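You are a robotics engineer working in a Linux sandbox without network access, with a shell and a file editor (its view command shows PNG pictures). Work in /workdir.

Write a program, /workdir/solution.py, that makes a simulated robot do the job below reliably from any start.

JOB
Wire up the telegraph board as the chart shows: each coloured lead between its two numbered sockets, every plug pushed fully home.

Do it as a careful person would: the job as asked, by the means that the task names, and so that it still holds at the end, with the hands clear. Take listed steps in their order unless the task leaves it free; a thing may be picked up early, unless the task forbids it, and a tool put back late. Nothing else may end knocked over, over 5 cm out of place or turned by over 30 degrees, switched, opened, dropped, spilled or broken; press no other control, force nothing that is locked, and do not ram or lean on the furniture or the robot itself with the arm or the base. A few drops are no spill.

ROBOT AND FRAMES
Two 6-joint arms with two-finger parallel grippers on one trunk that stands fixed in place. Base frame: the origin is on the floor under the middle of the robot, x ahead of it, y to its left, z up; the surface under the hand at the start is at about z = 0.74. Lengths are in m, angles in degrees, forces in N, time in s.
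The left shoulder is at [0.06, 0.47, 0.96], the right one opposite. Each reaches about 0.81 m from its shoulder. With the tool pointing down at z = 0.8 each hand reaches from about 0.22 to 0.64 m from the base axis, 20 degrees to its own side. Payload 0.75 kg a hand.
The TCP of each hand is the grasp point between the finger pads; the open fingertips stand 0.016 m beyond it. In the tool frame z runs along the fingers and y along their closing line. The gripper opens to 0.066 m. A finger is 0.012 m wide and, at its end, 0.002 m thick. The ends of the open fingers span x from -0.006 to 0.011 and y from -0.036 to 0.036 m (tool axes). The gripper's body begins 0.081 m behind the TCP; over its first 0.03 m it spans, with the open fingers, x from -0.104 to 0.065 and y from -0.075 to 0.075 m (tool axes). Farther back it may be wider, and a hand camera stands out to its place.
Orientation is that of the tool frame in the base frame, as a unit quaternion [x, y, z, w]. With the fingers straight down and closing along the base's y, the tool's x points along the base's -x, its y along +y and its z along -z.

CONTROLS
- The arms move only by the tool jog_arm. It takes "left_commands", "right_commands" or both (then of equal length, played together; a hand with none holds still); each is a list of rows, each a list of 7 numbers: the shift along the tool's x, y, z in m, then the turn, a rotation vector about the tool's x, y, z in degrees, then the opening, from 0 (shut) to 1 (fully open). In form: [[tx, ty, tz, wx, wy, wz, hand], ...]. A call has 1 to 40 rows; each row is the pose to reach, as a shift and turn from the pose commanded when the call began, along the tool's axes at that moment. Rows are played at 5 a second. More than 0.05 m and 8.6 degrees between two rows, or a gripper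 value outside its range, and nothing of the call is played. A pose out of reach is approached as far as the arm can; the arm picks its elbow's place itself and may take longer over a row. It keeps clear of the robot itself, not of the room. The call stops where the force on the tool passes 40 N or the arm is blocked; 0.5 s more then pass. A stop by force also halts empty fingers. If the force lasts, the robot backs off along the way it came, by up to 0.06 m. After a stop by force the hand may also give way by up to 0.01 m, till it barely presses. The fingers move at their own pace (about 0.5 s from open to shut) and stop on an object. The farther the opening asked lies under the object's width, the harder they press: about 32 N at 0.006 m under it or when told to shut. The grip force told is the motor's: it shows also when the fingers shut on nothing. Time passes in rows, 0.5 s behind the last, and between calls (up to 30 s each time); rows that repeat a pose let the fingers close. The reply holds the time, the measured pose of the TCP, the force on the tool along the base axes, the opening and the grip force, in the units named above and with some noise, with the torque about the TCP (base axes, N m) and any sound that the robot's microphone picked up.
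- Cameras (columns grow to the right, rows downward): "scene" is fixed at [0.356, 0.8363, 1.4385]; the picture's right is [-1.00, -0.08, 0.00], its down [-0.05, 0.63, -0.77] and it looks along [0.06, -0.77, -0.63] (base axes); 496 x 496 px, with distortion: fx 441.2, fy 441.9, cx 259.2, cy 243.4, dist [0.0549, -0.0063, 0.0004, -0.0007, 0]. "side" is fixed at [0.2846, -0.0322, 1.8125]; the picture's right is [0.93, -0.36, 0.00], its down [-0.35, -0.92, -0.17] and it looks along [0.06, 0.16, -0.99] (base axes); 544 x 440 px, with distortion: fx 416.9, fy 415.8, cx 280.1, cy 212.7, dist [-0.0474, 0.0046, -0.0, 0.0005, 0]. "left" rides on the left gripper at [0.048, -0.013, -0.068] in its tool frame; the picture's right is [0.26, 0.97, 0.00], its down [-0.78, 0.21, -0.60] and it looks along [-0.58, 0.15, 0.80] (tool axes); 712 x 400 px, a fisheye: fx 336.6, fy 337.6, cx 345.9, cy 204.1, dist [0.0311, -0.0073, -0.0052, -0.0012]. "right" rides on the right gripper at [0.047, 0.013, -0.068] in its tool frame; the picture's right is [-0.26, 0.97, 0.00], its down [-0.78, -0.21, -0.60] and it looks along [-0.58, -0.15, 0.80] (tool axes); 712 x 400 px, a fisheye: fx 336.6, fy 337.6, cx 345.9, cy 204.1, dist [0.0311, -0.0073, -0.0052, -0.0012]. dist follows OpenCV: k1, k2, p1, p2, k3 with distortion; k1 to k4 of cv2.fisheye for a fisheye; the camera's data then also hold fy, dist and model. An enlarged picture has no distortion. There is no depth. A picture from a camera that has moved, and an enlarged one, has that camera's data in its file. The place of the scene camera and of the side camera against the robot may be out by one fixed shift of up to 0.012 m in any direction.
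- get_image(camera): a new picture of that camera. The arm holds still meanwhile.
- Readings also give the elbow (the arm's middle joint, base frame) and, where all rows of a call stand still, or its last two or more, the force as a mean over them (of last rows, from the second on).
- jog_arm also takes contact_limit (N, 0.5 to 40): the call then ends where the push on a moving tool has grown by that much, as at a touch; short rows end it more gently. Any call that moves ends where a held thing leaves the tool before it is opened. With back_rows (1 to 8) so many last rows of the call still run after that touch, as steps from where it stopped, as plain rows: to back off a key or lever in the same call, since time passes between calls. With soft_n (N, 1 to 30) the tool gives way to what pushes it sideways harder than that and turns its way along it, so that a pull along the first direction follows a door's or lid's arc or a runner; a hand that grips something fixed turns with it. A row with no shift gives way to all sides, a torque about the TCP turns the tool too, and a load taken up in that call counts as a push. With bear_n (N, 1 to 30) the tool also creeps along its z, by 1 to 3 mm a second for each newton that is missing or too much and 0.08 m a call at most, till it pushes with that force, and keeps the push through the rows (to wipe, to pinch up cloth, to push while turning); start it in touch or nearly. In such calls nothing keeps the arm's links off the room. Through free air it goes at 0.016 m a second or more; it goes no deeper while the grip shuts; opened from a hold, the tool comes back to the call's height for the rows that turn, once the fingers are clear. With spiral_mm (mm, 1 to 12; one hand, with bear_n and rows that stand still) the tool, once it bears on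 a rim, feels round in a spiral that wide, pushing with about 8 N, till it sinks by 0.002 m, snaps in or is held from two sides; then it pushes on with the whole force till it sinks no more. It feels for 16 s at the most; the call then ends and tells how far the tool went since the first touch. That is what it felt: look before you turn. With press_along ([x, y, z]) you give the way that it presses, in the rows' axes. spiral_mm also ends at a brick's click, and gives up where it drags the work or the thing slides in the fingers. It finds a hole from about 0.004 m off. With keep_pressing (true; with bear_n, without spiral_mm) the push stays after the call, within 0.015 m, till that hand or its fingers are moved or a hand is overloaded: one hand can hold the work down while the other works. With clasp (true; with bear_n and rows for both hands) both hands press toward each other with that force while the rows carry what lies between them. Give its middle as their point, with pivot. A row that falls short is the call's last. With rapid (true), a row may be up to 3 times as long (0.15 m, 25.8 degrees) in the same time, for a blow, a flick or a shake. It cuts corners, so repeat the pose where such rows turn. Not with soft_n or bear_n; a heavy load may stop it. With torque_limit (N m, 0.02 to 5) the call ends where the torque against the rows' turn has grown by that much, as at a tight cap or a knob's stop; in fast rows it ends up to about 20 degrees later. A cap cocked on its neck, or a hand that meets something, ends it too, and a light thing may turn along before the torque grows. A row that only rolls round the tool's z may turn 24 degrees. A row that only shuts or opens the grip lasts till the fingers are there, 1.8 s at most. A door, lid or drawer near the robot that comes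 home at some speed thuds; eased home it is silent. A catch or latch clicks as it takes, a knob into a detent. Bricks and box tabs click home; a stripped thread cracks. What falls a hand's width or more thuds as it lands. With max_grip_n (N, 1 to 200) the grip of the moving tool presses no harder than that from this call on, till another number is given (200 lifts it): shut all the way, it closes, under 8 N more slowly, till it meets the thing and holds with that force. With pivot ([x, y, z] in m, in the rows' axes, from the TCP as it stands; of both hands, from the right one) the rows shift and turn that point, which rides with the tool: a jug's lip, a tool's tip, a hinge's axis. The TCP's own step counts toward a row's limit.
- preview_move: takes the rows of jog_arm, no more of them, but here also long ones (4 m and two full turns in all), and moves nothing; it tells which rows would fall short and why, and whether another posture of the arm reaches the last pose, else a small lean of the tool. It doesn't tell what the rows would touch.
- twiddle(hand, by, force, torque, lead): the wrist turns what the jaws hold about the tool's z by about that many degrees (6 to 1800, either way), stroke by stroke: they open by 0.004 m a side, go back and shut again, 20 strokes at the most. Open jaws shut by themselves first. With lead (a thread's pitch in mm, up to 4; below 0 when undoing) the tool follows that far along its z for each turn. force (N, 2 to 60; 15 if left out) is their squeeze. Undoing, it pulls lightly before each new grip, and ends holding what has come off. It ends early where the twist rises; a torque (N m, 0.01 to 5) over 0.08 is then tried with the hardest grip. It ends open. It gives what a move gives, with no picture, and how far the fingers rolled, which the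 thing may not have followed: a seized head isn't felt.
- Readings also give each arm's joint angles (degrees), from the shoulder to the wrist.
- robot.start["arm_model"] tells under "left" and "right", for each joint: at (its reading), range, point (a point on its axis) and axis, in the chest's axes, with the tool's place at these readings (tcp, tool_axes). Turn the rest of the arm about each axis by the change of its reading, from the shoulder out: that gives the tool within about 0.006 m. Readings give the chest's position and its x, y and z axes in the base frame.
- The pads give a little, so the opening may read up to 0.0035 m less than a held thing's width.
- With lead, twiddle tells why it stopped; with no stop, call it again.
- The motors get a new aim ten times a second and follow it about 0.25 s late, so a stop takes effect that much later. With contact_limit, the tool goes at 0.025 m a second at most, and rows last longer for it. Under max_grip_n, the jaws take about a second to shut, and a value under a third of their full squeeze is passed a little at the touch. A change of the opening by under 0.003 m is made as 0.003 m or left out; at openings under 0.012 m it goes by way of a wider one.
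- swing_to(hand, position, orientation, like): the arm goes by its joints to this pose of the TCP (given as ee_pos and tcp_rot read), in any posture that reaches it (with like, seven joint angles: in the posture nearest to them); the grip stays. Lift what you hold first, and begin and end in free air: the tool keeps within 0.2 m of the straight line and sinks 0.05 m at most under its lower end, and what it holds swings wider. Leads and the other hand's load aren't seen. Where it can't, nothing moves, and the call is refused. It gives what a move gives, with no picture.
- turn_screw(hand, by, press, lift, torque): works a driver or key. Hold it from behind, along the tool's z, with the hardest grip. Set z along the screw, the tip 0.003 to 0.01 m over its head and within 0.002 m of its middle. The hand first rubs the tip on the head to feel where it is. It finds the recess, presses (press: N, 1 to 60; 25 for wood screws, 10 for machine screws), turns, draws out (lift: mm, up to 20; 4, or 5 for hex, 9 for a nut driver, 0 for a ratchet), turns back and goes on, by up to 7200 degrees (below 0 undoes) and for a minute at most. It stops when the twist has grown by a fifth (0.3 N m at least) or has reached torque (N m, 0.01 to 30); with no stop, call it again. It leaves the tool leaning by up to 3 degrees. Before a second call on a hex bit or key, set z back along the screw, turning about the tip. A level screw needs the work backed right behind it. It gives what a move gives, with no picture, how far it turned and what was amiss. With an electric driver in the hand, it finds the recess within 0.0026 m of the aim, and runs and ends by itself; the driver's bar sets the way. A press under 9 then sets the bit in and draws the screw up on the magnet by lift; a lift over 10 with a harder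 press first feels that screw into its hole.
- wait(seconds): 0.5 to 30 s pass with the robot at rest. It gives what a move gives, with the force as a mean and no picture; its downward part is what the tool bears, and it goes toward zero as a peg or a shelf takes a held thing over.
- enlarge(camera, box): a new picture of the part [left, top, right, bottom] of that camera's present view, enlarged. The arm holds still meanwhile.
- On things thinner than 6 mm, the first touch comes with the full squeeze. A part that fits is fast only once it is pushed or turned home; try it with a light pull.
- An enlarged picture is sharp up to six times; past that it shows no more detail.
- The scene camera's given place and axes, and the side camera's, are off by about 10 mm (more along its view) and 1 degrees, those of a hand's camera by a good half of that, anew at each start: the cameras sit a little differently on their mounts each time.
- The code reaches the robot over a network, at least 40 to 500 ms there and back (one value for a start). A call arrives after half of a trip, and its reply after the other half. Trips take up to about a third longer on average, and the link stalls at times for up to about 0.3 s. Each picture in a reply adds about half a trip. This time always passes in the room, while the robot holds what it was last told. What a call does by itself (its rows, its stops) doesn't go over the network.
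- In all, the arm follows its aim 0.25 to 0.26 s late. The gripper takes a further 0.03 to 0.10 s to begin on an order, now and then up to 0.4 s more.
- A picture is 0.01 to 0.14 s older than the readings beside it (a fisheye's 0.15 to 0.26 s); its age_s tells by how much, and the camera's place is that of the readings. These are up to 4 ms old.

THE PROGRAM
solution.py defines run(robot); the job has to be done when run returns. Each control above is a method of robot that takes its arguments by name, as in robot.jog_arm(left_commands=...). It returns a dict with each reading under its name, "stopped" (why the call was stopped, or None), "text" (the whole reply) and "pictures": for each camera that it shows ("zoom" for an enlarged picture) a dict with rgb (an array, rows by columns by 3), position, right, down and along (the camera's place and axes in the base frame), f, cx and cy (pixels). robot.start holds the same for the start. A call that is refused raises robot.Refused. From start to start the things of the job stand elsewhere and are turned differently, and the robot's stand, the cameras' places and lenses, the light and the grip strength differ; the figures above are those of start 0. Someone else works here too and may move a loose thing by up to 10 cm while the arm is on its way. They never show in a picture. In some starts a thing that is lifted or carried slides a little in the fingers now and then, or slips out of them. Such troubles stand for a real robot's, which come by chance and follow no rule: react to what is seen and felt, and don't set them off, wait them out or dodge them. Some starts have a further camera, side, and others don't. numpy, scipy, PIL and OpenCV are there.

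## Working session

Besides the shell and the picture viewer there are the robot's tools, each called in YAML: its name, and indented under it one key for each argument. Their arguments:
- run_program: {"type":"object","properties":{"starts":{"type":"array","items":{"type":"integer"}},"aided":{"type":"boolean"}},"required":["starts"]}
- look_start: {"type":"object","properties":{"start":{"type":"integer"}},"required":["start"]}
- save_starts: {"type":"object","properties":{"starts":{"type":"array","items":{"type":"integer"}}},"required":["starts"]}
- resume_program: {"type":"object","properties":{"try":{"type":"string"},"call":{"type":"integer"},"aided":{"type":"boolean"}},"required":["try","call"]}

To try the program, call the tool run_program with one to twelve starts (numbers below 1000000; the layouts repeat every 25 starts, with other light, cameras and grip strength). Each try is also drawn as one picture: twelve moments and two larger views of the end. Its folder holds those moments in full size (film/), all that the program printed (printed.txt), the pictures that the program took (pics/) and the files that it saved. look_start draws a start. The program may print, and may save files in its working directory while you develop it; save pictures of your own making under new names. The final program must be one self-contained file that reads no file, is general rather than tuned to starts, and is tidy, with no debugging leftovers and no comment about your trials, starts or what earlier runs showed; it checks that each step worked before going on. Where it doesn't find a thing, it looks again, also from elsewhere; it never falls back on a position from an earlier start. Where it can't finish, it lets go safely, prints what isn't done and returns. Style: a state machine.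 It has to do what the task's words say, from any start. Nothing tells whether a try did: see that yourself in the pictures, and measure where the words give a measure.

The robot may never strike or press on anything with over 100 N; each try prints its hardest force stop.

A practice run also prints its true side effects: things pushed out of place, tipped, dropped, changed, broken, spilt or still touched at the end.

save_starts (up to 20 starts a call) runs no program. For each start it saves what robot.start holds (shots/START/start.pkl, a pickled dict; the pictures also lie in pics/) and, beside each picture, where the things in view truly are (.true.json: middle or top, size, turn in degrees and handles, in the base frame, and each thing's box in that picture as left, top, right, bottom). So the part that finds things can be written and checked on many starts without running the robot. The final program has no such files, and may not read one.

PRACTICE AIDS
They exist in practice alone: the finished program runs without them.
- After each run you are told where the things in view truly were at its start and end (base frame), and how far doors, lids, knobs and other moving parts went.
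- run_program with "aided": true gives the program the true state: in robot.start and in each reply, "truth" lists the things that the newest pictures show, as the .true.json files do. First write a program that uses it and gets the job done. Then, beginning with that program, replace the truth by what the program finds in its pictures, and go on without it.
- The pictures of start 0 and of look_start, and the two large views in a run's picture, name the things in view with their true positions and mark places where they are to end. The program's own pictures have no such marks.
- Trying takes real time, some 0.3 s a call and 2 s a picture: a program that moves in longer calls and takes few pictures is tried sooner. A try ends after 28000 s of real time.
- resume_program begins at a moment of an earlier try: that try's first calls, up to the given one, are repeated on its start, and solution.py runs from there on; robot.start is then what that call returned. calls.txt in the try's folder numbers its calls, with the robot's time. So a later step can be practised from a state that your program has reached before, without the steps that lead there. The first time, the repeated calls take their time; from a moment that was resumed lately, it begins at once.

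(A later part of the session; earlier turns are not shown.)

```bash
cd /workdir && ls && wc -l src/*.py && cat mk.sh && cat src/g_job.py
```

```text
base.py
data.py
dbg.py
dbg2.py
e1.py
e2.py
e3.py
e4.py
e5.py
e6.py
e7.py
ed.py
ends.py
gp.py
kin0.py
mk.sh
mont.py
old
pf.py
pics
plot.py
runs
sc.py
sheet.py
shots
sm.py
solution.py
src
st.py
start0
t1.py
t10.py
t11.py
t12.py
t13.py
t14.py
t15.py
t16.py
t17.py
t18.py
t19.py
t2.py
t20.py
t21.py
t22.py
t23.py
t24.py
t25.py
t26.py
t27.py
t28.py
t29.py
t3.py
t30.py
t31.py
t32.py
t33.py
t34.py
t4.py
t40.py
t41.npy
t41.py
t42.py
t43.py
t44.py
t45.py
t46.py
t47.py
t48.py
t49.py
t5.py
t50.py
t51.py
t52.py
t53.py
t54.py
t55.py
t56.py
t57.py
t58.py
t59.py
t6.py
t60.py
t7.py
t8.py
t9.py
tr.py
v
vis0.py
  224 src/a_core.py
  236 src/b_arm.py
  181 src/c_board.py
  269 src/d_plug.py
   45 src/e_chart.py
  243 src/f_plan.py
  613 src/g_job.py
  116 src/z_dev.py
 1927 total
cd /workdir; (cat src/[a-w]_*.py; echo; echo "_DEV = dict($1)"; cat src/z_dev.py) > solution.py; python3 -c "import ast;ast.parse(open('solution.py').read())"


# ---------------------------------------------------------------- the job

# After so many setbacks a lead is left for later, is pulled out and laid anew, or is given up.
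PUT_OFF, LAY_ANEW, GIVE_UP = 4, 8, 24
MOST_GAP = 0.0012  # that a picture may show before a plug that is home
# What is tried, one after the other, whenever a pin stops in its socket: the force in N, and how far
# the plug is rocked to the side and up.
EFFORTS = ((9, 0, 0), (14, 0, 0), (18, 0, 0), (20, 0, 1.5), (20, 0, -1.5), (20, 1.5, 0), (20, -1.5, 0),
           (24, 0, 0), (27, 0, 0), (27, 0, 1), (27, 0, -1), (27, 0, 0))

# outlook: a pose of the hand that shows the plug; drag: the force that friction alone shows on the way in
Seat = namedtuple("Seat", "plan socket outlook drag")


class Job:
    """The state machine. Each state is a method that returns the next state, or None at the end."""

    def __init__(self, robot):
        self.link = Link(robot)
        self.arms = [Arm(self.link, hand) for hand in HANDS]
        self.board = Board(self.arms)
        self.table = Table(self.board)
        self.planner = Planner(self.board, self.table)
        self.arm = None  # the arm at work; the other one is parked
        self.wiring = []  # each socket's colour
        self.order = LEAD_ORDER
        self.seated = {}  # a Seat for each socket that has a plug in it
        self.home = {}  # those whose plug is fully home, each with the number of pops heard until then
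        self.colour = self.plan = self.held = self.socket = None
        self.uppermost = None  # the lead that was last drawn free and laid on top of the others
        self.tangled = set()  # leads that are to be pulled out and laid anew
        self.setbacks = Counter()  # for each lead
        self.patience = dict.fromkeys(LEAD_ORDER, LAY_ANEW)  # the setbacks at which a lead counts as tangled
        self.stuck = Counter()  # for each socket, how often its plug would not go home
        self.tries = []  # the part and place of each pinch since the last good one
        self.mishaps = []  # the troubles since the fingers last let go
        self.inspections = 0

    def run(self):
        state = self.calibrate
        while state:
            try:
                state = state()
            except Trouble as trouble:
                print(f"{state.__name__}: {trouble}")
                self.setbacks[self.colour] += 1
                self.mishaps.append(trouble)
                if state == self.finish:
                    break
                state = self.finish if self.setbacks[self.colour] > GIVE_UP + 2 * PUT_OFF else self.recover
        self.report()

    # states

    def calibrate(self):
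        """Find the board, and fit each arm and its camera to views of the sockets and the fingers."""
        for arm in self.arms:
            if arm in self.board.finger_maps:
                continue
            self.use(arm)
            arm.opening = 1.0
            views = [self.first_sight(arm)]
            for depth, y, z, heading, tilt, lean in (
                    (0.17, 0.10, 0.90, -25, 30, 10), (0.10, 0.06, 0.83, 20, 35, 0), (0.09, 0.18, 0.84, -30, 12, -15),
                    (0.18, 0.22, 0.86, -5, 30, 15), (0.10, 0.30, 0.84, -40, 22, 0), (0.09, 0.27, 0.86, 15, 20, 15),
                    (0.14, 0.15, 0.95, -60, 15, 0), (0.14, 0.12, 0.88, 45, 20, -10), (0.06, 0.17, 0.81, 0, 22, 0)):
                pose = Pose([self.board.face.p[0] - depth, arm.side * (y - 0.03) + 0.03, z],
                            attitude(self.board.heading + arm.side * heading, tilt, arm.side * lean))
                if arm.ease(pose) > 0 and self.board.clearance(pose, FULL_OPENING) > 0.012:
                    arm.move(pose, pause=2)
                    views.append(arm.look())
                    if self.board.note_sockets(views[-1]):
                        self.board.fit()
            self.board.note_fingers(views)
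            if self.board.fit() > 2:
                self.board.forget()
                raise Trouble("the views of the board do not agree")
        return self.study_chart

    def study_chart(self):
        for arm in sorted(self.arms, key=lambda arm: arm is not self.arm):
            for y, sight, distance in itertools.product((0.05, -0.03, 0.12), (0.02, 0.0), (0.5, 0.58)):
                plane = self.board.face @ Pose([0.26, y, 0.12], np.eye(3))
                pose = self.planner.vantage(arm, plane.p, distance, (55, 45, 35), PAD_END + [sight, 0, 0])
                if pose:
                    self.use(arm).opening = 1.0
                    arm.move(pose, pause=2)
                    self.wiring = read_chart(arm.look(), plane)
                    if self.wiring:
                        return self.survey_table
        raise Trouble("the chart could not be read")

    def survey_table(self):
        """See where the loose plugs lie, and settle the order of the leads."""
        for y in -self.arm.side * np.linspace(-0.31, 0.31, 6):
            self.look_at(self.board.face.outward([-0.12, y, PLUG_RADIUS - SOCKET_HEIGHT]))
        self.order = self.planner.order(self.wiring)
        return self.choose_lead

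    def choose_lead(self):
        """Take the leads in their order, but put off one that gives much trouble, or begin it anew."""
        for self.colour in sorted(self.order, key=lambda colour: (colour not in self.tangled,
                                                                  self.setbacks[colour] // PUT_OFF)):
            setbacks, ends = self.setbacks[self.colour], self.seated_ends()
            if setbacks >= GIVE_UP:
                continue
            if ends and (self.colour in self.tangled or len(ends) == 1 and setbacks >= self.patience[self.colour]):
                self.patience[self.colour] = setbacks + LAY_ANEW
                self.plan = self.seated[ends[0]].plan
                return self.pull_out
            self.tangled.discard(self.colour)
            if len(ends) < 2:
                return self.find_plug
        self.colour = None
        return self.inspect

    def find_plug(self):
        """Look for a loose plug of the lead, where one was seen last and then everywhere, and plan its way."""
        for place in self.search_places():
            plugs = self.look_at(place)
            if not plugs:
                continue
            self.plan = self.make_plan(plugs)
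            if self.plan and self.plan.spot:
                self.look_at(self.plan.spot.outward(PLUG_MIDDLE), self.plan.grip.arm)
                self.plan = self.make_plan(plugs)
            if self.plan and self.needs_airing():
                self.look_at(self.planner.landing(self.plan, self.free_sockets()), self.plan.grip.arm)
            if self.plan:
                return self.pick_up
        self.setbacks[self.colour] += PUT_OFF - 1
        raise Trouble(f"no {self.colour} plug was found within reach")

    def pick_up(self):
        """Look at the plug from close above, choose where to pinch it, and lift it."""
        grip = self.plan.grip
        arm, plug = self.use(grip.arm), self.plan.plug
        arm.opening = VIEW_WIDTH / FULL_OPENING
        for _ in range(3):
            tool, middle = grasp_pose(grip, plug), plug.outward(PLUG_MIDDLE)
            arm.move(drawn_back(tool, HOVER + 0.03), drawn_back(tool, HOVER), pause=1)
            view = arm.look_closely(middle, 0.1)
            plugs = self.survey(view, middle, 0.06)
            if not plugs:
                raise Trouble("the plug is not under the hand")
            plug = min(plugs, key=lambda other: np.linalg.norm(other.outward(PLUG_MIDDLE) - middle))
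            if self.planner.grip_cost(grip, plug, least_ease=0) == np.inf:
                return self.replan(plug)
            wanted = grasp_pose(grip, plug)
            if (np.linalg.norm(drawn_back(wanted, HOVER).p - arm.pose.p) < 0.012
                    and angle_between(wanted.R[:, 1], arm.pose.R[:, 1]) < 5):
                break
        else:
            raise Trouble("the hand does not get in line with the plug")
        grip = self.planner.best_pinch(grip, plug, self.table.strays(view, plug, self.colour), self.failures(plug))
        self.plan = self.plan._replace(grip=grip, plug=plug)
        if grip.pinch.part != "body":
            self.plan = self.plan_lay_down(plug)
        self.tries.append((grip.pinch.part, plug.p))
        arm.opening = grip.pinch.opening / FULL_OPENING
        sunk = self.board.table + PLUG_RADIUS - plug.outward([grip.pinch.x, 0, 0])[2]
        self.lower(grasp_pose(grip, plug).shifted(UP * max(0.0, sunk - 0.001)))
        self.grasp(plug)
        self.lift()
        return self.examine if grip.pinch.part == "body" else self.lay_down

    def examine(self):
        """See how the lifted plug sits in the fingers; if badly, or with another cord on it, put it back."""
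        view, plug = self.measure_hold()
        if not plug or under_cord(view, plug, self.colour) and sum(part == "body" for part, _ in self.tries) < 5:
            self.setbacks[self.colour] += 0.5
            self.plan = self.plan._replace(spot=self.plan.plug)
            return self.lay_down
        self.tries = []
        return self.draw_free if self.needs_airing() else self.lay_down if self.plan.spot else self.insert

    def draw_free(self):
        """Raise the lead until it hangs clear of all others, then lay its other end down on top of them."""
        landing = self.planner.landing(self.plan, self.free_sockets())
        rise, descent = self.planner.airing(self.plan, self.held, landing)
        for pose in rise:
            self.arm.move(pose, step=0.02)
            self.check_hold()
        self.arm.move(descent[0], step=0.02, pause=5)
        self.arm.move(*descent[1:], step=0.015)
        self.uppermost = self.colour
        self.table.last_seen[self.colour] = [landing]
        return self.lay_down if self.plan.spot else self.insert

    def lay_down(self):
        arm, tool = self.arm, grasp_pose(self.plan.grip, self.plan.spot)
        arm.move(tool.shifted(UP * (CARRY_HEIGHT - PLUG_RADIUS)), step=0.018)
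        self.lower(tool, 0.025)
        self.let_go()
        self.table.last_seen[self.colour].insert(0, self.plan.spot.outward(PLUG_MIDDLE))
        self.setbacks[self.colour] += 0.5
        return self.choose_lead

    def insert(self):
        """Bring the plug before its socket, measure both in one picture and push; if it jams, aim anew."""
        arm, index = self.arm, self.plan.socket
        self.socket, lean = self.board.socket(index), self.planner.approach(arm, self.held, index)[1]
        arm.move(socket_pose(self.socket, self.held, lean, STANDOFF + 0.027, CARRY_HEIGHT - SOCKET_HEIGHT), step=0.022)
        for y, z in ((0, 0), (0, 0), (0, 1.5), (0, -1.5), (1.5, 0), (-1.5, 0), (0, 3), (0, -3)):
            self.line_up(lean)
            drag = self.steer_in(np.array([0, y, z]) / 1000)
            self.push(drag, EFFORTS)
            if index in self.home or self.tip()[0] > 0.0045 and self.measure_hold()[1] and self.tip()[0] > 0.003:
                self.seated[index] = Seat(self.plan, self.socket, drawn_back(arm.pose, HOVER).shifted(0.03 * UP), drag)
                self.let_go()
                return self.confirm
        raise Trouble(f"the pin does not find socket {index + 1}")

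    def confirm(self):
        """Check that the plug is home, by its snap and in a picture; if it is not, take it again and push on.

        If it sticks time and again, a lead that runs past the socket may be pinched under its nose.
        """
        index = self.plan.socket
        for attempt in range(4):
            gap = self.gap(index)
            if gap < ((0.001, MOST_GAP) if index in self.home else (-np.inf, 0.0008))[attempt > 0]:
                self.home[index] = self.link.sounds["pop"]
                return self.choose_lead
            if gap > 0.0025:
                self.home.pop(index, None)
            if attempt < 3:
                self.take_seated(gap)
                self.push(self.seated[index].drag, EFFORTS[1:3] + EFFORTS[7:8] if index in self.home else EFFORTS[1:])
                self.let_go()
        self.home.pop(index, None)
        self.setbacks[self.colour] += PUT_OFF
        self.stuck[index] += 1
        if self.stuck[index] == 2:
            self.tangled |= ({self.wiring[other] for other in self.seated if other < index}
                             & {self.wiring[other] for other in self.seated if other > index})
        return self.pull_out if self.setbacks[self.colour] < GIVE_UP else self.choose_lead

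    def pull_out(self):
        """Draw a plug from its socket again, to put it down or to lay its whole lead anew."""
        index = self.plan.socket
        if len(self.seated_ends()) == 1:
            self.tangled.discard(self.colour)
        self.take_seated(self.gap(index))
        arm, way = self.arm, self.socket.R[:, 0]
        for force in (10, 14, 18, 22, 26, 30, 30, 30):
            arm.press(self.held.p, -self.seated[index].drag - force * way)
            if self.tip()[0] < 0 or not self.holding():
                break
        arm.relax()
        if self.tip()[0] >= 0 or not self.holding():
            self.let_go()
            self.tangled.discard(self.colour)
            raise Trouble(f"the plug does not come out of socket {index + 1}")
        del self.seated[index]
        self.home.pop(index, None)
        self.uppermost = None
        self.lift()
        self.plan = self.plan._replace(grip=self.plan.grip._replace(pinch=PINCHES[0]))
        if not self.seated_ends() and not self.tangled:
            return self.draw_free
        self.plan = self.plan_lay_down(arm.pose @ self.held)
        return self.lay_down

    def inspect(self):
        """Look at every plug once more, as the later leads may have pulled at it."""
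        self.inspections += 1
        for index in sorted(self.seated, key=lambda index: (self.seated[index].plan.grip.arm is not self.arm, index)):
            self.colour = self.wiring[index]
            doubtful = self.gap(index) > MOST_GAP or index not in self.home
< truncated lines 373-419 >
..., (0.30, 1.0, -8, 38),
                                    (0.27, 1.02, 15, 30), (0.27, 1.02, -15, 22), (0.27, 0.94, 0, 42)):
            pose = Pose([x, 0.04 + 0.08 * arm.side, z], attitude(heading, tilt))
            if arm.ease(pose) > 0:
                arm.move(pose, pause=2)
                view = arm.look()
                arm.grey = table_grey(view)
                if self.board.note_sockets(view):
                    self.board.fit()
                    return view
        raise Trouble(f"the {arm.hand} camera does not find the board")

    def free_sockets(self):
        return [index for index, colour in enumerate(self.wiring) if colour == self.colour and index not in self.seated]

    def seated_ends(self):
        return [index for index in self.seated if self.wiring[index] == self.colour]

    def anchor(self):
        """Where the cord leaves the lead's seated plug, if one is seated."""
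        return next((self.board.socket(index).outward(PLUG_TAIL) for index in self.seated_ends()), None)

    def needs_airing(self):
        """Whether the lead is loose at both ends, and is on its way to a socket or may lie under another."""
        return not self.seated_ends() and (not self.plan.spot or self.uppermost != self.colour)

    def failures(self, plug):
        """How often each kind of pinch has failed on a plug where it lies."""
        return Counter(part for part, place in self.tries if np.linalg.norm(place - plug.p) < 0.035)

    def search_places(self):
        anchor = self.anchor()
        known = list(self.table.last_seen[self.colour])
        grid = [self.board.face.outward([x, y, PLUG_RADIUS - SOCKET_HEIGHT])
                for x in (-0.1, -0.19) for y in np.arange(-0.42, 0.43, 0.105)]
        if anchor is not None:
            known = [anchor + capped(place - anchor, CORD_LENGTH) for place in known]
            grid = [place for place in grid if np.linalg.norm(place - anchor) < CORD_LENGTH + 0.08]
        start = known[0] if known else self.arm.pose.p
        pending = known + sorted(grid, key=lambda place: np.linalg.norm(place - start) - place[0])
        visited = []
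        while pending:
            visited.append(pending.pop(0))
            yield visited[-1]
            pending = [place for place in self.table.last_seen[self.colour] + pending
                       if all(np.linalg.norm(place - other) > 0.04 for other in visited)]

    def look_at(self, place, arm=None):
        """Survey the table around a place; returns the lead's loose plugs there."""
        arm = arm or max(self.arms, key=lambda arm: arm.side * place[1] + 0.1 * (arm is self.arm))
        pose = self.planner.vantage(arm, place, 0.25)
        if not pose:
            return []
        self.use(arm).opening = 1.0
        arm.move(pose, pause=1)
        return self.survey(arm.look(), place, 0.18)

    def survey(self, view, place, radius):
        colours = {colour for index, colour in enumerate(self.wiring) if index not in self.seated}
        return self.table.survey(view, place, radius, colours, self.seated).get(self.colour, [])

    def make_plan(self, plugs):
        """Choose a plug and its way. The left plug goes to the left socket, so that the cord makes no loop."""
        plans = []
        for plug in plugs:
            sockets, middle = self.free_sockets(), plug.outward(PLUG_MIDDLE)
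            partners = [place for place in self.table.last_seen[self.colour] if np.linalg.norm(place - middle) > 0.01]
            if partners and len(sockets) > 1:
                sockets = sockets[:1] if plug.inward(partners[0])[1] < 0 else sockets[1:]
            plan = self.planner.direct(plug, sockets)
            cost = self.planner.clutter_cost(plug) + 2 * sum(self.failures(plug).values()) + (plan.cost if plan else 5)
            plans.append((cost, plug, sockets, plan))
        for _, plug, sockets, plan in sorted(plans, key=lambda entry: entry[0]):
            plan = plan or self.planner.relay(plug, sockets, self.anchor())
            if plan:
                return plan
        return None

    def replan(self, plug):
        """Plan again for a plug that turns out to lie otherwise than it seemed from afar."""
        self.setbacks[self.colour] += 0.5
        self.plan = self.make_plan([plug])
        if not self.plan or self.setbacks[self.colour] >= GIVE_UP:
            raise Trouble("no hand can take the plug as it lies")
        return self.pick_up

    def plan_lay_down(self, plug):
        """Keep the grip, and find a free spot for the plug; failing that, it goes back to where it lay."""
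        return (self.planner.relay(plug, self.free_sockets(), self.anchor(), [(0.0, self.plan.grip)])
                or self.plan._replace(spot=self.plan.plug))

    def measure_hold(self):
        """Measure the plug in the fingers, where it may have slid; returns the view, and the plug if it shows."""
        arm, fits = self.arm, []
        self.check_hold()
        view = arm.look_closely((arm.pose @ self.held).outward(0.2 * PIN_TIP), 0.085)

        def between_pads(plug):
            now = view.tool.inverse() @ plug
            shift = now.outward(GRIP_POINT) - expected.outward(GRIP_POINT)
            return [*(shift / [0.002, 0.0003, 0.002]), *(expected.R.T @ now.R[:, 0])[1:] / [0.01, 0.05]]

        for slide in (0, 0.005, -0.005, 0.01, -0.01, 0.015):
            expected = self.held @ Pose([slide, 0, 0], np.eye(3))
            fits.append(fit_plug(view, view.tool @ expected, self.colour, between_pads))
            if fits[-1][1] > 0.86:
                break
        plug, agreement = max(fits, key=lambda fit: fit[1])
        if agreement < 0.66:
            return view, None
        self.held = squeezed(view.tool.inverse() @ plug)
        return view, plug

    def gap(self, index):
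        """Go and look how far a seated plug is from home. Where no picture tells, go by the sounds heard."""
        self.plan, self.socket, outlook, _ = self.seated[index]
        arm = self.use(self.plan.grip.arm)
        arm.opening = VIEW_WIDTH / FULL_OPENING
        arm.move(*arm.way_up(outlook.p[2]), outlook, pause=1)
        view = arm.look_closely(self.socket.outward(PLUG_MIDDLE), 0.085)
        ring = fit_ring(view, self.socket, self.socket.outward(PLUG_HULL))
        socket = self.socket = ring or self.socket

        def in_socket(plug):
            return [*socket.inward(plug.p)[1:] / 0.0001, *(socket.R.T @ plug.R[:, 0])[1:] / 0.03]

        fits = [fit_plug(view, socket @ Pose([-gap, 0, 0], np.eye(3)), self.wiring[index], in_socket)
                for gap in (0, 0.005, 0.01)]
        plug, agreement = max(fits, key=lambda fit: fit[1])
        if agreement > 0.62:
            return -socket.inward(plug.p)[0] - (0 if ring else 0.0004)
        return 0.0 if self.home.get(index) == self.link.sounds["pop"] else 0.004

    # moving

    def use(self, arm):
        """Make an arm the one at work, and park the other."""
        for other in self.arms:
            if other is not arm and self.arm in (other, None):
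                other.move(*other.way_up(0.86), Pose([0.33, other.side * 0.45, 1.0], attitude(0, 0)))
        self.arm = arm
        return arm

    def take_seated(self, gap):
        """Shut the fingers on a plug that is this far from home in its socket."""
        arm, index, held = self.arm, self.plan.socket, usual_hold(self.plan.grip.tilt)
        tool = socket_pose(self.socket, held, self.planner.approach(arm, held, index)[1], gap + 0.003)
        arm.opening = GRASP_WIDTH / FULL_OPENING
        arm.move(drawn_back(tool, HOVER))
        self.lower(tool)
        arm.set_fingers(0)
        if arm.width < 0.008:
            del self.seated[index]
            self.home.pop(index, None)
            raise Trouble(f"the plug has left socket {index + 1}")
        self.held = squeezed(arm.pose.inverse() @ self.socket @ Pose([-gap, 0, 0], np.eye(3)))

    def lower(self, tool, leeway=0.0045):
        """Go along the fingers to a pose, in small steps at the end, and stop at a touch."""
        arm, way, goal = self.arm, tool.R[:, 2], tool.outward(PAD_END)
        arm.move(drawn_back(tool, 0.028), drawn_back(tool, 0.018), step=0.015)
        miss, idle, waits = goal - arm.pose.outward(PAD_END), arm.force[2], 0
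        for _ in range(11):
            left = way @ miss
            if left < 0.0007 or idle - arm.force[2] > (3 if left < 0.003 else 7):
                break
            step = min(left, 0.006)
            if 0.012 < left < 0.02 and np.linalg.norm(miss - left * way) > 0.0017 and waits < 3:
                step, waits = 0.0007, waits + 1
            arm.creep(PAD_END, goal, way, step)
            miss = goal - arm.pose.outward(PAD_END)
            if left < 0.002 and way @ miss > 0.7 * left:
                break
        if idle - arm.force[2] > 2.5:
            arm.relax()
        if way @ miss > leeway:
            raise Trouble("something is in the fingers' way")

    def grasp(self, plug):
        """Shut the fingers on a plug. If they catch a cord beside it too, shut them again higher up."""
        arm = self.arm
        arm.set_fingers(0)
        if arm.width > 0.0126:
            arm.set_fingers(0.021)
            arm.settle(arm.pose.shifted(0.0035 * UP), 0.001)
            arm.set_fingers(0)
        if arm.width > 0.013 or arm.width < 0.0095 and self.plan.grip.pinch.part == "body":
            raise Trouble(f"the fingers shut to {1000 * arm.width:.1f} mm, which is not a plug")
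        self.held = squeezed(arm.pose.inverse() @ plug)

    def holding(self):
        return self.held is not None and (self.arm.width > 0.008 or self.plan.grip.pinch.part != "body")

    def check_hold(self):
        if not self.holding():
            raise Trouble("the plug has left the fingers")

    def lift(self):
        """Draw the held plug's pin out from under any cord, then raise it, without stretching its own cord."""
        arm, anchor, plug = self.arm, self.anchor(), self.arm.pose @ self.held
        tail = plug.outward(PLUG_TAIL)
        goal = self.board.face.inward(tail - 0.03 * plug.R[:, 0])
        goal = self.board.face.outward([min(goal[0], -0.09), goal[1], CARRY_HEIGHT - SOCKET_HEIGHT])
        if anchor is not None:
            goal = anchor + capped(goal - anchor, CORD_LENGTH - 0.04)
        path = [arm.pose.shifted(shift) for shift in (0.004 * UP, 0.008 * UP - 0.028 * plug.R[:, 0], goal - tail)]
        if min(map(arm.ease, path)) < 0 or self.board.clearance(path[1], arm.width) < 0.004:
            path = [arm.pose.shifted(UP * (goal - tail)[2])]
        arm.move(*path, step=0.02)
        self.check_hold()

    def line_up(self, lean):
        """Stop the held plug before its socket, measure the two, and put the pin in line with the hole."""
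        arm = self.arm
        for _ in range(3):
            aside = peek(arm, self.held, self.socket, lean)
            self.draw_up(lean, aside)
            view, plug = self.measure_hold()
            if not plug:
                raise Trouble("the plug does not sit in the fingers as it should")
            self.socket = fit_ring(view, self.socket, plug.outward(PLUG_HULL)) or self.socket
            if (angle_between(arm.pose.R @ self.held.R[:, 0], self.socket.R[:, 0]) < 4
                    and np.linalg.norm(self.tip()[1:] - [aside, 0]) < 0.006):
                break
        if self.board.clearance(socket_pose(self.socket, self.held, lean, 0.006), arm.width) < 0.001:
            raise Trouble("the plug is held too near its pin")
        if abs(self.tip()[1]) > 0.005:
            self.draw_up(lean, 0.0)

    def draw_up(self, lean, aside):
        """Come to the standoff from behind, so that the joints' play lies as it will on the way in."""
        way_in = [socket_pose(self.socket, self.held, lean, STANDOFF + more, aside=aside) for more in (0.018, 0)]
        self.arm.move(*way_in, step=0.012, pause=1)
        self.arm.settle(way_in[-1], 0.004)

    def tip(self):
        """Where the held plug's pin ends, in the socket's frame."""
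        return self.socket.inward((self.arm.pose @ self.held).outward(PIN_TIP))

    def alignment(self, side=0.0, up=0.0):
        """A step of the turn that puts the held plug in line with its socket, or so many degrees off."""
        miss = np.cross(self.arm.pose.R @ self.held.R[:, 0], self.socket.R @ [1, np.radians(side), np.radians(up)])
        return 0.8 * capped(miss, 0.05) * (np.linalg.norm(miss) > np.radians(0.4))

    def steer_in(self, aim):
        """Steer the pin to a point of the socket, until it meets resistance; returns the force read before that."""
        arm, way, forces, waits = self.arm, self.socket.R[:, 0], [], 0
        for _ in range(20):
            depth, *aside = self.tip() - aim
            if depth < -0.003 or not forces:
                forces.append(arm.force)
            drag = np.mean(forces[-3:], 0)
            if depth > 0.004 or depth > -0.003 and way @ (arm.force - drag) > 4:
                break
            step = np.clip(-0.4 * depth, 0.003, 0.006)
            if -0.006 < depth < -0.0015 and np.linalg.norm(aside) > (0.0008 if waits < 4 else 0.002):
                if waits == 7:
                    raise Snag("something pulls the plug aside")
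                step, waits = 0.0007 * (waits < 3), waits + 1
            arm.creep(self.held.outward(PIN_TIP), self.socket.outward(aim), way, step, self.alignment() * (depth < -0.007))
        return drag

    def push(self, drag, efforts):
        """Press the plug on until it snaps home, jams outside the hole, or the efforts are spent."""
        arm, way, snaps = self.arm, self.socket.R[:, 0], self.link.sounds["snap"]
        start, effort = self.tip(), 0
        try:
            for _ in range(20):
                force, *rock = efforts[effort]
                before = self.tip()[0]
                arm.press(self.held.p, drag + force * way, self.alignment(*rock))
                depth, *aside = self.tip() - start * [0, 1, 1]
                effort += depth - before < 0.0015
                if (self.link.sounds["snap"] > snaps or effort >= min(len(efforts), 3 if depth < 0.003 else 7 if depth < 0.0045 else 99)
                        or depth > PIN_LENGTH + 0.004 or np.linalg.norm(aside) > 0.005
                        or self.board.clearance(arm.pose, arm.width) < 0.0005):
                    break
            if self.link.sounds["snap"] > snaps and self.board.clearance(arm.pose, arm.width) > 0.003:
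                arm.press(self.held.p, drag + max(force + 3, 16) * way, self.alignment())
            arm.relax()
        except Trouble:
            self.check_hold()
        if self.link.sounds["snap"] > snaps:
            self.home[self.plan.socket] = self.link.sounds["pop"]

    def let_go(self):
        arm = self.arm
        if arm.opening == 0:
            arm.set_fingers(0.026)
        self.held, self.mishaps = None, []
        arm.move(drawn_back(arm.pose, HOVER), step=0.015, pause=1)


def run(robot):
    Job(robot).run()
```

```bash
cd /workdir && sed -n 255,315p src/g_job.py && cat src/d_plug.py
```

```text
            self.tangled.discard(self.colour)
            raise Trouble(f"the plug does not come out of socket {index + 1}")
        del self.seated[index]
        self.home.pop(index, None)
        self.uppermost = None
        self.lift()
        self.plan = self.plan._replace(grip=self.plan.grip._replace(pinch=PINCHES[0]))
        if not self.seated_ends() and not self.tangled:
            return self.draw_free
        self.plan = self.plan_lay_down(arm.pose @ self.held)
        return self.lay_down

    def inspect(self):
        """Look at every plug once more, as the later leads may have pulled at it."""
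        self.inspections += 1
        for index in sorted(self.seated, key=lambda index: (self.seated[index].plan.grip.arm is not self.arm, index)):
            self.colour = self.wiring[index]
            doubtful = self.gap(index) > MOST_GAP or index not in self.home
            if doubtful and self.setbacks[self.colour] < GIVE_UP and self.inspections <= 8:
                return self.confirm
            if doubtful:
                self.home.pop(index, None)
        return self.finish

    def recover(self):
        """Get the hand clear, and put down what it still holds. A lead that has snagged is laid anew."""
        arm = self.arm
        if self.holding() and len(self.mishaps) <= 3:
            arm.relax()
            snagged = isinstance(self.mishaps[-1], Snag)
            if snagged:
                self.uppermost = None
                self.tangled.add(self.colour)
            plug = self.board.face.inward((arm.pose @ self.held).p)
            if plug[0] > -0.05 and plug[2] > 0.02 - SOCKET_HEIGHT:
                arm.move(arm.pose.shifted(-0.02 * self.board.face.R[:, 0]), step=0.01)
            if snagged or len(self.mishaps) > 1:
                self.plan = self.planner.retreat(self.plan, arm.pose @ self.held)
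            else:
                self.lift()
                self.plan = self.plan_lay_down(arm.pose @ self.held)
            return self.lay_down
        if arm:
            self.let_go()
        if len(self.board.finger_maps) < 2 or not self.wiring:
            return self.calibrate if self.setbacks[None] < 3 else self.finish
        return self.choose_lead

    def finish(self):
        if self.held:
            self.let_go()
        self.use(None)

    def report(self):
        if not self.wiring:
            print("Not done: no lead is wired, as the board or the chart was not found.")
        for index, colour in enumerate(self.wiring or []):
            if index not in self.home:
                print(f"Not done: the {colour} plug is not home in socket {index + 1}.")

    # looking


# ---------------------------------------------------------------- plugs

# A plug's frame has its origin in the middle of the body's front face and its x along the pin.
PLUG_RADIUS, PIN_LENGTH, CORD_LENGTH = 0.0067, 0.0133, 0.33
PLUG_PROFILE = [(0.0, 0.005), (-0.0024, PLUG_RADIUS), (-0.0268, PLUG_RADIUS), (-0.0308, 0.0043)]
SLEEVE_PROFILE = [(-0.032, 0.0038), (-0.038, 0.0027)]  # round the cord's end
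PLUG_MIDDLE, PIN_TIP, PLUG_TAIL = (np.array([x, 0.0, 0.0]) for x in (-0.015, PIN_LENGTH, -0.039))
PLUG_SKIN = np.array([(s, r * np.cos(a), r * np.sin(a)) for s, r in PLUG_PROFILE
                      for a in np.linspace(0, 2 * np.pi, 64, endpoint=False)])
PLUG_HULL = np.vstack([PLUG_SKIN[::4], PIN_TIP, PLUG_TAIL])
SLEEVE = np.vstack([PLUG_SKIN[-64::4] * [1, 0.9, 0.9], PLUG_SKIN[-64::4] * [1.3, 0.7, 0.7]])
END_FOR_END = Pose(2 * PLUG_MIDDLE, about(UP, 180))
TINTS = {"red": (0.66, 0.18, 0.16), "yellow": (0.51, 0.40, 0.09), "green": (0.20, 0.55, 0.25),
         "blue": (0.19, 0.28, 0.53), "white": (0.35, 0.33, 0.32)}


def pitched(degrees, back):
    """The change of a lying plug's pose that lifts one end (the cord's, if positive) and moves it back."""
    R = about([0, 1, 0], degrees)
    return Pose(PLUG_MIDDLE - R @ PLUG_MIDDLE + [-back, 0, 0.012 * abs(R[2, 0])], R)


def near_body(plug, points, along, aside):
    """Whether points lie within these distances of a lying plug's middle."""
    return (np.abs(plug.inward(points) - PLUG_MIDDLE)[..., :2] < [along, aside]).all(-1)


def tint_of(ratio):
    return (ratio + 0.04) / (ratio.sum(-1, keepdims=True) + 0.12) - 1 / 3


def likeness(ratio, colour):
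    """From 0 to 1, how much colours, given relative to a neutral grey, look like a lead's."""
    tint = tint_of(ratio)
    strength = np.linalg.norm(tint, axis=-1)
    if colour == "white":
        return ramp(strength, 0.09, 0.06) * ramp(ratio.mean(-1), 0.45, 0.7)
    own = np.array(TINTS[colour]) - 1 / 3
    along = tint @ unit(own)
    return ramp(along / np.linalg.norm(own), 0.2, 0.6) * ramp(along / (strength + 1e-6), 0.88, 0.95)


def outline(view, plug):
    """Points on the outline of the body and the sleeve in the plug's frame, with their pixels and outward normals."""
    aside = unit(np.cross(plug.inward(view.camera.p), PIN_TIP))
    corners = np.vstack([PLUG_SKIN, *([s, 0, 0] + side * r * aside for side in (-1, 1) for s, r in SLEEVE_PROFILE)])
    pixels, n = view.project(plug.outward(corners)), len(PLUG_SKIN)
    hull = cv2.convexHull(pixels[:n].astype(np.float32), returnPoints=False)[:, 0]
    lines = [(a, b, pixels[:n].mean(0)) for a, b in zip(hull, np.roll(hull, -1))]
    lines += [(a, a + 1, pixels[n:].mean(0)) for a in (n, n + 2)]
    points, normals = [], []
    for a, b, within in lines:
        count = int(np.linalg.norm(corners[b] - corners[a]) / 0.0009) + 1
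        normal = unit(pixels[b] - pixels[a])[::-1] * [1, -1]
        for part in (np.arange(count) + 0.5) / count:
            points.append(corners[a] + part * (corners[b] - corners[a]))
            normals.append(normal * np.sign(normal @ (pixels[a] - within)))
    points = np.array(points)
    return points, view.project(plug.outward(points)), np.array(normals)


GLARE_DEPTH = 0.009
Edges = namedtuple("Edges", "points normals pixels strength usable")


def find_edges(view, plug, colour, reach):
    """For each point of a plug's outline, the best edge within reach of it."""
    points, pixels, normals = outline(view, plug)
    middle = plug.outward(PLUG_MIDDLE)
    aside = unit(np.cross(middle - view.camera.p, view.camera.R[:, 0]))
    scale = np.linalg.norm(view.project(middle + 0.001 * aside) - view.project(middle)) / 0.001
    pitch = max(0.5, 0.00008 * scale)
    count = int(max(reach * scale / pitch, 3))
    steps = np.arange(-count - 6 - int(GLARE_DEPTH * scale / pitch), count + 7) * pitch
    tangents = 2 * pitch * normals[:, ::-1] * [1, -1]
    lines = pixels[:, None] + steps[None, :, None] * normals[:, None]
    colours = np.mean([view.sample(lines + k * tangents[:, None]) for k in (-1, 0, 1)], 0)
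    like = likeness(colours / view.arm.grey, colour)
    # Glare washes the colour out toward the outline, so it counts as going on while it changes smoothly.
    rough = np.cumsum(0.5 * ramp(np.linalg.norm(colours - np.roll(colours, 4, 1), axis=-1), 22, 40) + 0.002, 1)
    inside = np.maximum(np.maximum.accumulate(like + rough, 1) - rough, 0)
    steps, colours, like, inside = steps[-2 * count - 13:], *(a[:, -2 * count - 13:] for a in (colours, like, inside))
    contrast = np.linalg.norm(colours[:, 8:-4] - colours[:, 4:-8], axis=-1)
    if colour == "white":
        worth = np.minimum(contrast, 12 + 0.15 * contrast) * like[:, :-12]
    else:
        bright = colours.sum(-1) + 1
        goes_on = like[:, 12:] * ramp(bright[:, 12:] / bright[:, :-12], 0.7, 0.9)
        worth = np.minimum(contrast, 25 + 0.15 * contrast) * inside[:, :-12] * (1 - 0.9 * goes_on)
    worth[:, 1:-1] *= (contrast[:, 1:-1] >= contrast[:, :-2]) & (contrast[:, 1:-1] > contrast[:, 2:])
    best = 1 + (worth * (1 - 0.3 * np.linspace(-1, 1, worth.shape[1]) ** 2))[:, 1:-1].argmax(1)
    rows = np.arange(len(best))
    offset = steps[best + 6] + pitch * peak_offset(*(contrast[rows, best + k] for k in (-1, 0, 1)))
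    rim = plug.outward(points)
    merged = np.where(points[:, 0] < SLEEVE_PROFILE[0][0], view.behind(plug.outward(PLUG_SKIN), rim, 0.003),
                      view.behind(plug.outward(SLEEVE), rim, 0))
    usable = view.shows(rim, 0.006) & ~merged
    strength = ramp(worth[rows, best], 3, 15) * usable
    return Edges(points, normals / scale, pixels + offset[:, None] * normals, strength, usable)


def fit_plug(view, plug, colour, prior):
    """Fit a plug to its outline in a view. Returns it, and the share of the outline that agrees."""
    def changed(v):
        turn = spin([0, *v[3:]])
        return plug @ Pose(v[:3] + PLUG_MIDDLE - turn @ PLUG_MIDDLE, turn)

    def gaps(pose):
        return ((view.project(pose.outward(edges.points)) - edges.pixels) * edges.normals).sum(1)

    def misses(v):
        return np.r_[weights * gaps(changed(v)) / 0.0005, prior(changed(v)), v / [0.01, 0.01, 0.01, 0.5, 0.5]]

    for reach in (0.004, 0.003, 0.002, 0.001, 0.0006):
        edges = find_edges(view, plug, colour, reach)
        weights, v = edges.strength, np.zeros(5)
        for _ in range(3):
            v = least_squares(misses, v, x_scale=[0.001, 0.001, 0.001, 0.05, 0.05], max_nfev=3).x
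            weights = edges.strength / (1 + (gaps(changed(v)) / (0.2 * reach)) ** 2) ** 0.75
        plug = changed(v)
    agree = (np.abs(gaps(plug)) < 0.0004) & (edges.strength > 0.2)
    return plug, agree.sum() / max(edges.usable.sum(), 0.4 * len(agree))


def under_cord(view, plug, colour):
    """Whether another lead's cord runs over a plug. Glare, unlike a white cord, keeps some of the plug's tint."""
    top = plug.outward(patch(np.linspace(-0.024, -0.004, 21), np.linspace(-0.004, 0.004, 9), 0.004))
    ratio = view.sample(view.project(top)) / view.arm.grey
    likes = {other: likeness(ratio, other) for other in TINTS}
    likes["white"] *= tint_of(ratio) @ unit(np.array(TINTS[colour]) - 1 / 3) < 0.03
    return any((likes[other] * view.shows(top)).mean() > 0.08 for other in TINTS if other != colour)


# ---------------------------------------------------------------- the table

def plug_templates(cell, half):
    """For each heading, weights that score a lying plug's body, its free rim and its cord's end."""
    u, v = np.mgrid[-half:half + 1, -half:half + 1] * cell
    templates = {}
    for heading in range(-180, 180, 10):
        c, s, _ = level(heading)
        along, aside = u * c + v * s + PLUG_MIDDLE[0], np.abs(v * c - u * s)

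        def zone(back, front, width):
            return (along > back) & (along < front) & (aside < width)

        rim = zone(-0.042, 0.012, 0.013) & ~zone(-0.035, 0.005, 0.009) & ~zone(-1, -0.03, 0.005)
        zones = zone(-0.029, -0.002, 0.0048), rim, zone(-0.045, -0.033, 0.002), zone(0.004, 0.016, 0.002)
        templates[heading] = sum(weight * z / z.sum() for weight, z in zip((1, -0.6, 0.3, -0.3), zones))
    return templates


class Table:
    """What the hand cameras have seen of the table in front of the board."""

    CELL, HALF = 0.001, 34
    CORNER, SIZE = np.array([0.2, -0.45, 0.0]), (420, 1100)

    def __init__(self, board):
        self.board = board
        self.templates = plug_templates(self.CELL, self.HALF)
        self.clutter = np.full(self.SIZE, 0.2, np.float32)
        self.last_seen = {colour: [] for colour in TINTS}
        self.plugs = []  # all loose plugs of the newest survey

    def cells(self, points):
        return np.moveaxis((points - self.CORNER)[..., :2] / self.CELL, -1, 0)

    def clutter_at(self, points):
        return ndimage.map_coordinates(self.clutter, self.cells(points), order=1, cval=1.0)

    def window(self, around, radius):
        return tuple(slice(max(0, int(middle - radius / self.CELL)), min(size, int(middle + radius / self.CELL)))
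                     for middle, size in zip(self.cells(around), self.SIZE))

    def overhead(self, view, window, height, seated):
        """A window of the table as from above: its points, their colours and which of them are seen."""
        i, j = np.mgrid[window]
        points = self.CORNER + np.stack([i * self.CELL, j * self.CELL, 0 * i + self.board.table + height], -1)
        seen = view.shows(points, 0.02) & (self.board.face.inward(points)[..., 0] < -0.006)
        for index in seated:
            seen &= ~view.behind(self.board.socket(index).outward(PLUG_HULL), points, 0.02)
        rgb = view.sample(view.project(points))
        if seen.sum() < 500:
            return points, np.ones_like(rgb), np.zeros_like(seen)
        grey = np.median(rgb[seen], 0)
        filled = np.where(seen[..., None], rgb, grey).astype(np.uint8)
        background = cv2.resize(cv2.medianBlur(filled[::3, ::3].copy(), 17), seen.shape[::-1])
        return points, rgb / np.maximum(background, 1), seen

    def survey(self, view, around, radius, colours, seated):
        """Note the clutter around a point, and return the loose plugs there: {colour: [pose]}."""
        view.arm.grey = table_grey(view)
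        window = self.window(around, radius)
        _, ratio, seen = self.overhead(view, window, 0.002, seated)
        busy = np.maximum(ramp(np.linalg.norm(tint_of(ratio), axis=-1), 0.04, 0.09), ramp(ratio.mean(-1), 1.1, 1.2))
        self.clutter[window][seen] = busy[seen]
        points, ratio, seen = self.overhead(view, window, PLUG_RADIUS, seated)
        found, self.plugs = {}, []
        for colour in colours:
            like = likeness(ratio, colour) * seen
            if colour == "white":
                like *= ramp(ratio.mean(-1), 1.02, 1.15)
            plugs = self.refine(view, self.candidates(points, like), colour)
            self.plugs += plugs
            found[colour] = [plug for plug in plugs
                             if view.shows(plug.outward(np.linspace(1.15 * PLUG_TAIL, PIN_TIP, 7))).all()]
            places = [plug.outward(PLUG_MIDDLE) for plug in plugs]
            self.last_seen[colour] = places + [
                old for old in self.last_seen[colour]
                if (np.abs(old - around).max() > radius - 0.03 or not view.shows(old, 0.1))
                and all(np.linalg.norm(old - place) > 0.02 for place in places)]
        return found

    def strays(self, view, plug, colour):
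        """The points around a plug, in its frame, where a close picture shows some other lead."""
        points, ratio, seen = self.overhead(view, self.window(plug.outward(PLUG_MIDDLE), 0.06), PLUG_RADIUS, ())
        likes = {other: likeness(ratio, other) for other in TINTS}
        likes["white"] *= ramp(ratio.mean(-1), 1.1, 1.2)
        foreign = np.max([likes[other] for other in TINTS if other != colour], 0) * seen
        return plug.inward(points[ndimage.uniform_filter(foreign, 3) > 0.6])

    def candidates(self, points, like):
        """Rough poses of the plugs in a map of likeness."""
        like = like.astype(np.float32)
        thick = cv2.blur(like, (7, 7)) > 0.72
        if not thick.any():
            return []
        i, j = np.nonzero(thick)
        part = np.s_[max(i.min() - self.HALF, 0):i.max() + self.HALF, max(j.min() - self.HALF, 0):j.max() + self.HALF]
        scores = np.array([cv2.filter2D(like[part], -1, template, borderType=cv2.BORDER_CONSTANT)
                           for template in self.templates.values()])
        score, poses = scores.max(0) * thick[part], []
        while score.max() > 0.62 and len(poses) < 4:
            cell = np.unravel_index(score.argmax(), score.shape)
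            R = about(UP, list(self.templates)[scores[:, cell[0], cell[1]].argmax()])
            poses.append(Pose(points[part][cell] - R @ PLUG_MIDDLE, R))
            score[near_body(poses[-1], points[part], 0.028, 0.009)] = 0
        return poses

    def refine(self, view, guesses, colour):
        """The exact poses of those lying plugs that the picture bears out."""
        def lying(plug):
            return [(plug.outward(PLUG_MIDDLE)[2] - self.board.table - PLUG_RADIUS) / 0.001, plug.R[2, 0] / 0.015]

        def propped(plug):
            height = plug.outward(PLUG_MIDDLE)[2] - self.board.table - PLUG_RADIUS
            return [(height - 0.012 * abs(plug.R[2, 0])) / 0.002, plug.R[2, 0] / 0.15]

        def fit(guess):
            flat = fit_plug(view, guess, colour, lying)
            if flat[1] < 0.85:
                flat, turned = (fit_plug(view, plug, colour, lying) for plug in (flat[0], flat[0] @ END_FOR_END))
                if turned[1] > flat[1] + 0.04:
                    guess, flat = turned[0], turned
            if flat[1] > 0.78 or not close:
                return flat
            tilted = max((fit_plug(view, guess @ pitched(pitch, back), colour, propped)
                          for pitch in (15, -12) for back in (0, 0.005)), key=lambda fit: fit[1])
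            return tilted if tilted[1] > flat[1] + 0.12 else flat

        plugs, close = [], view.lens.k is None
        for plug, agreement in sorted(map(fit, guesses), key=lambda fit: -fit[1]):
            if (agreement > (0.65 if colour == "white" else 0.52 if close else 0.44)
                    and not any(near_body(other, plug.outward(PLUG_MIDDLE), 0.038, 0.009) for other in plugs)):
                plugs.append(plug)
        return plugs
```

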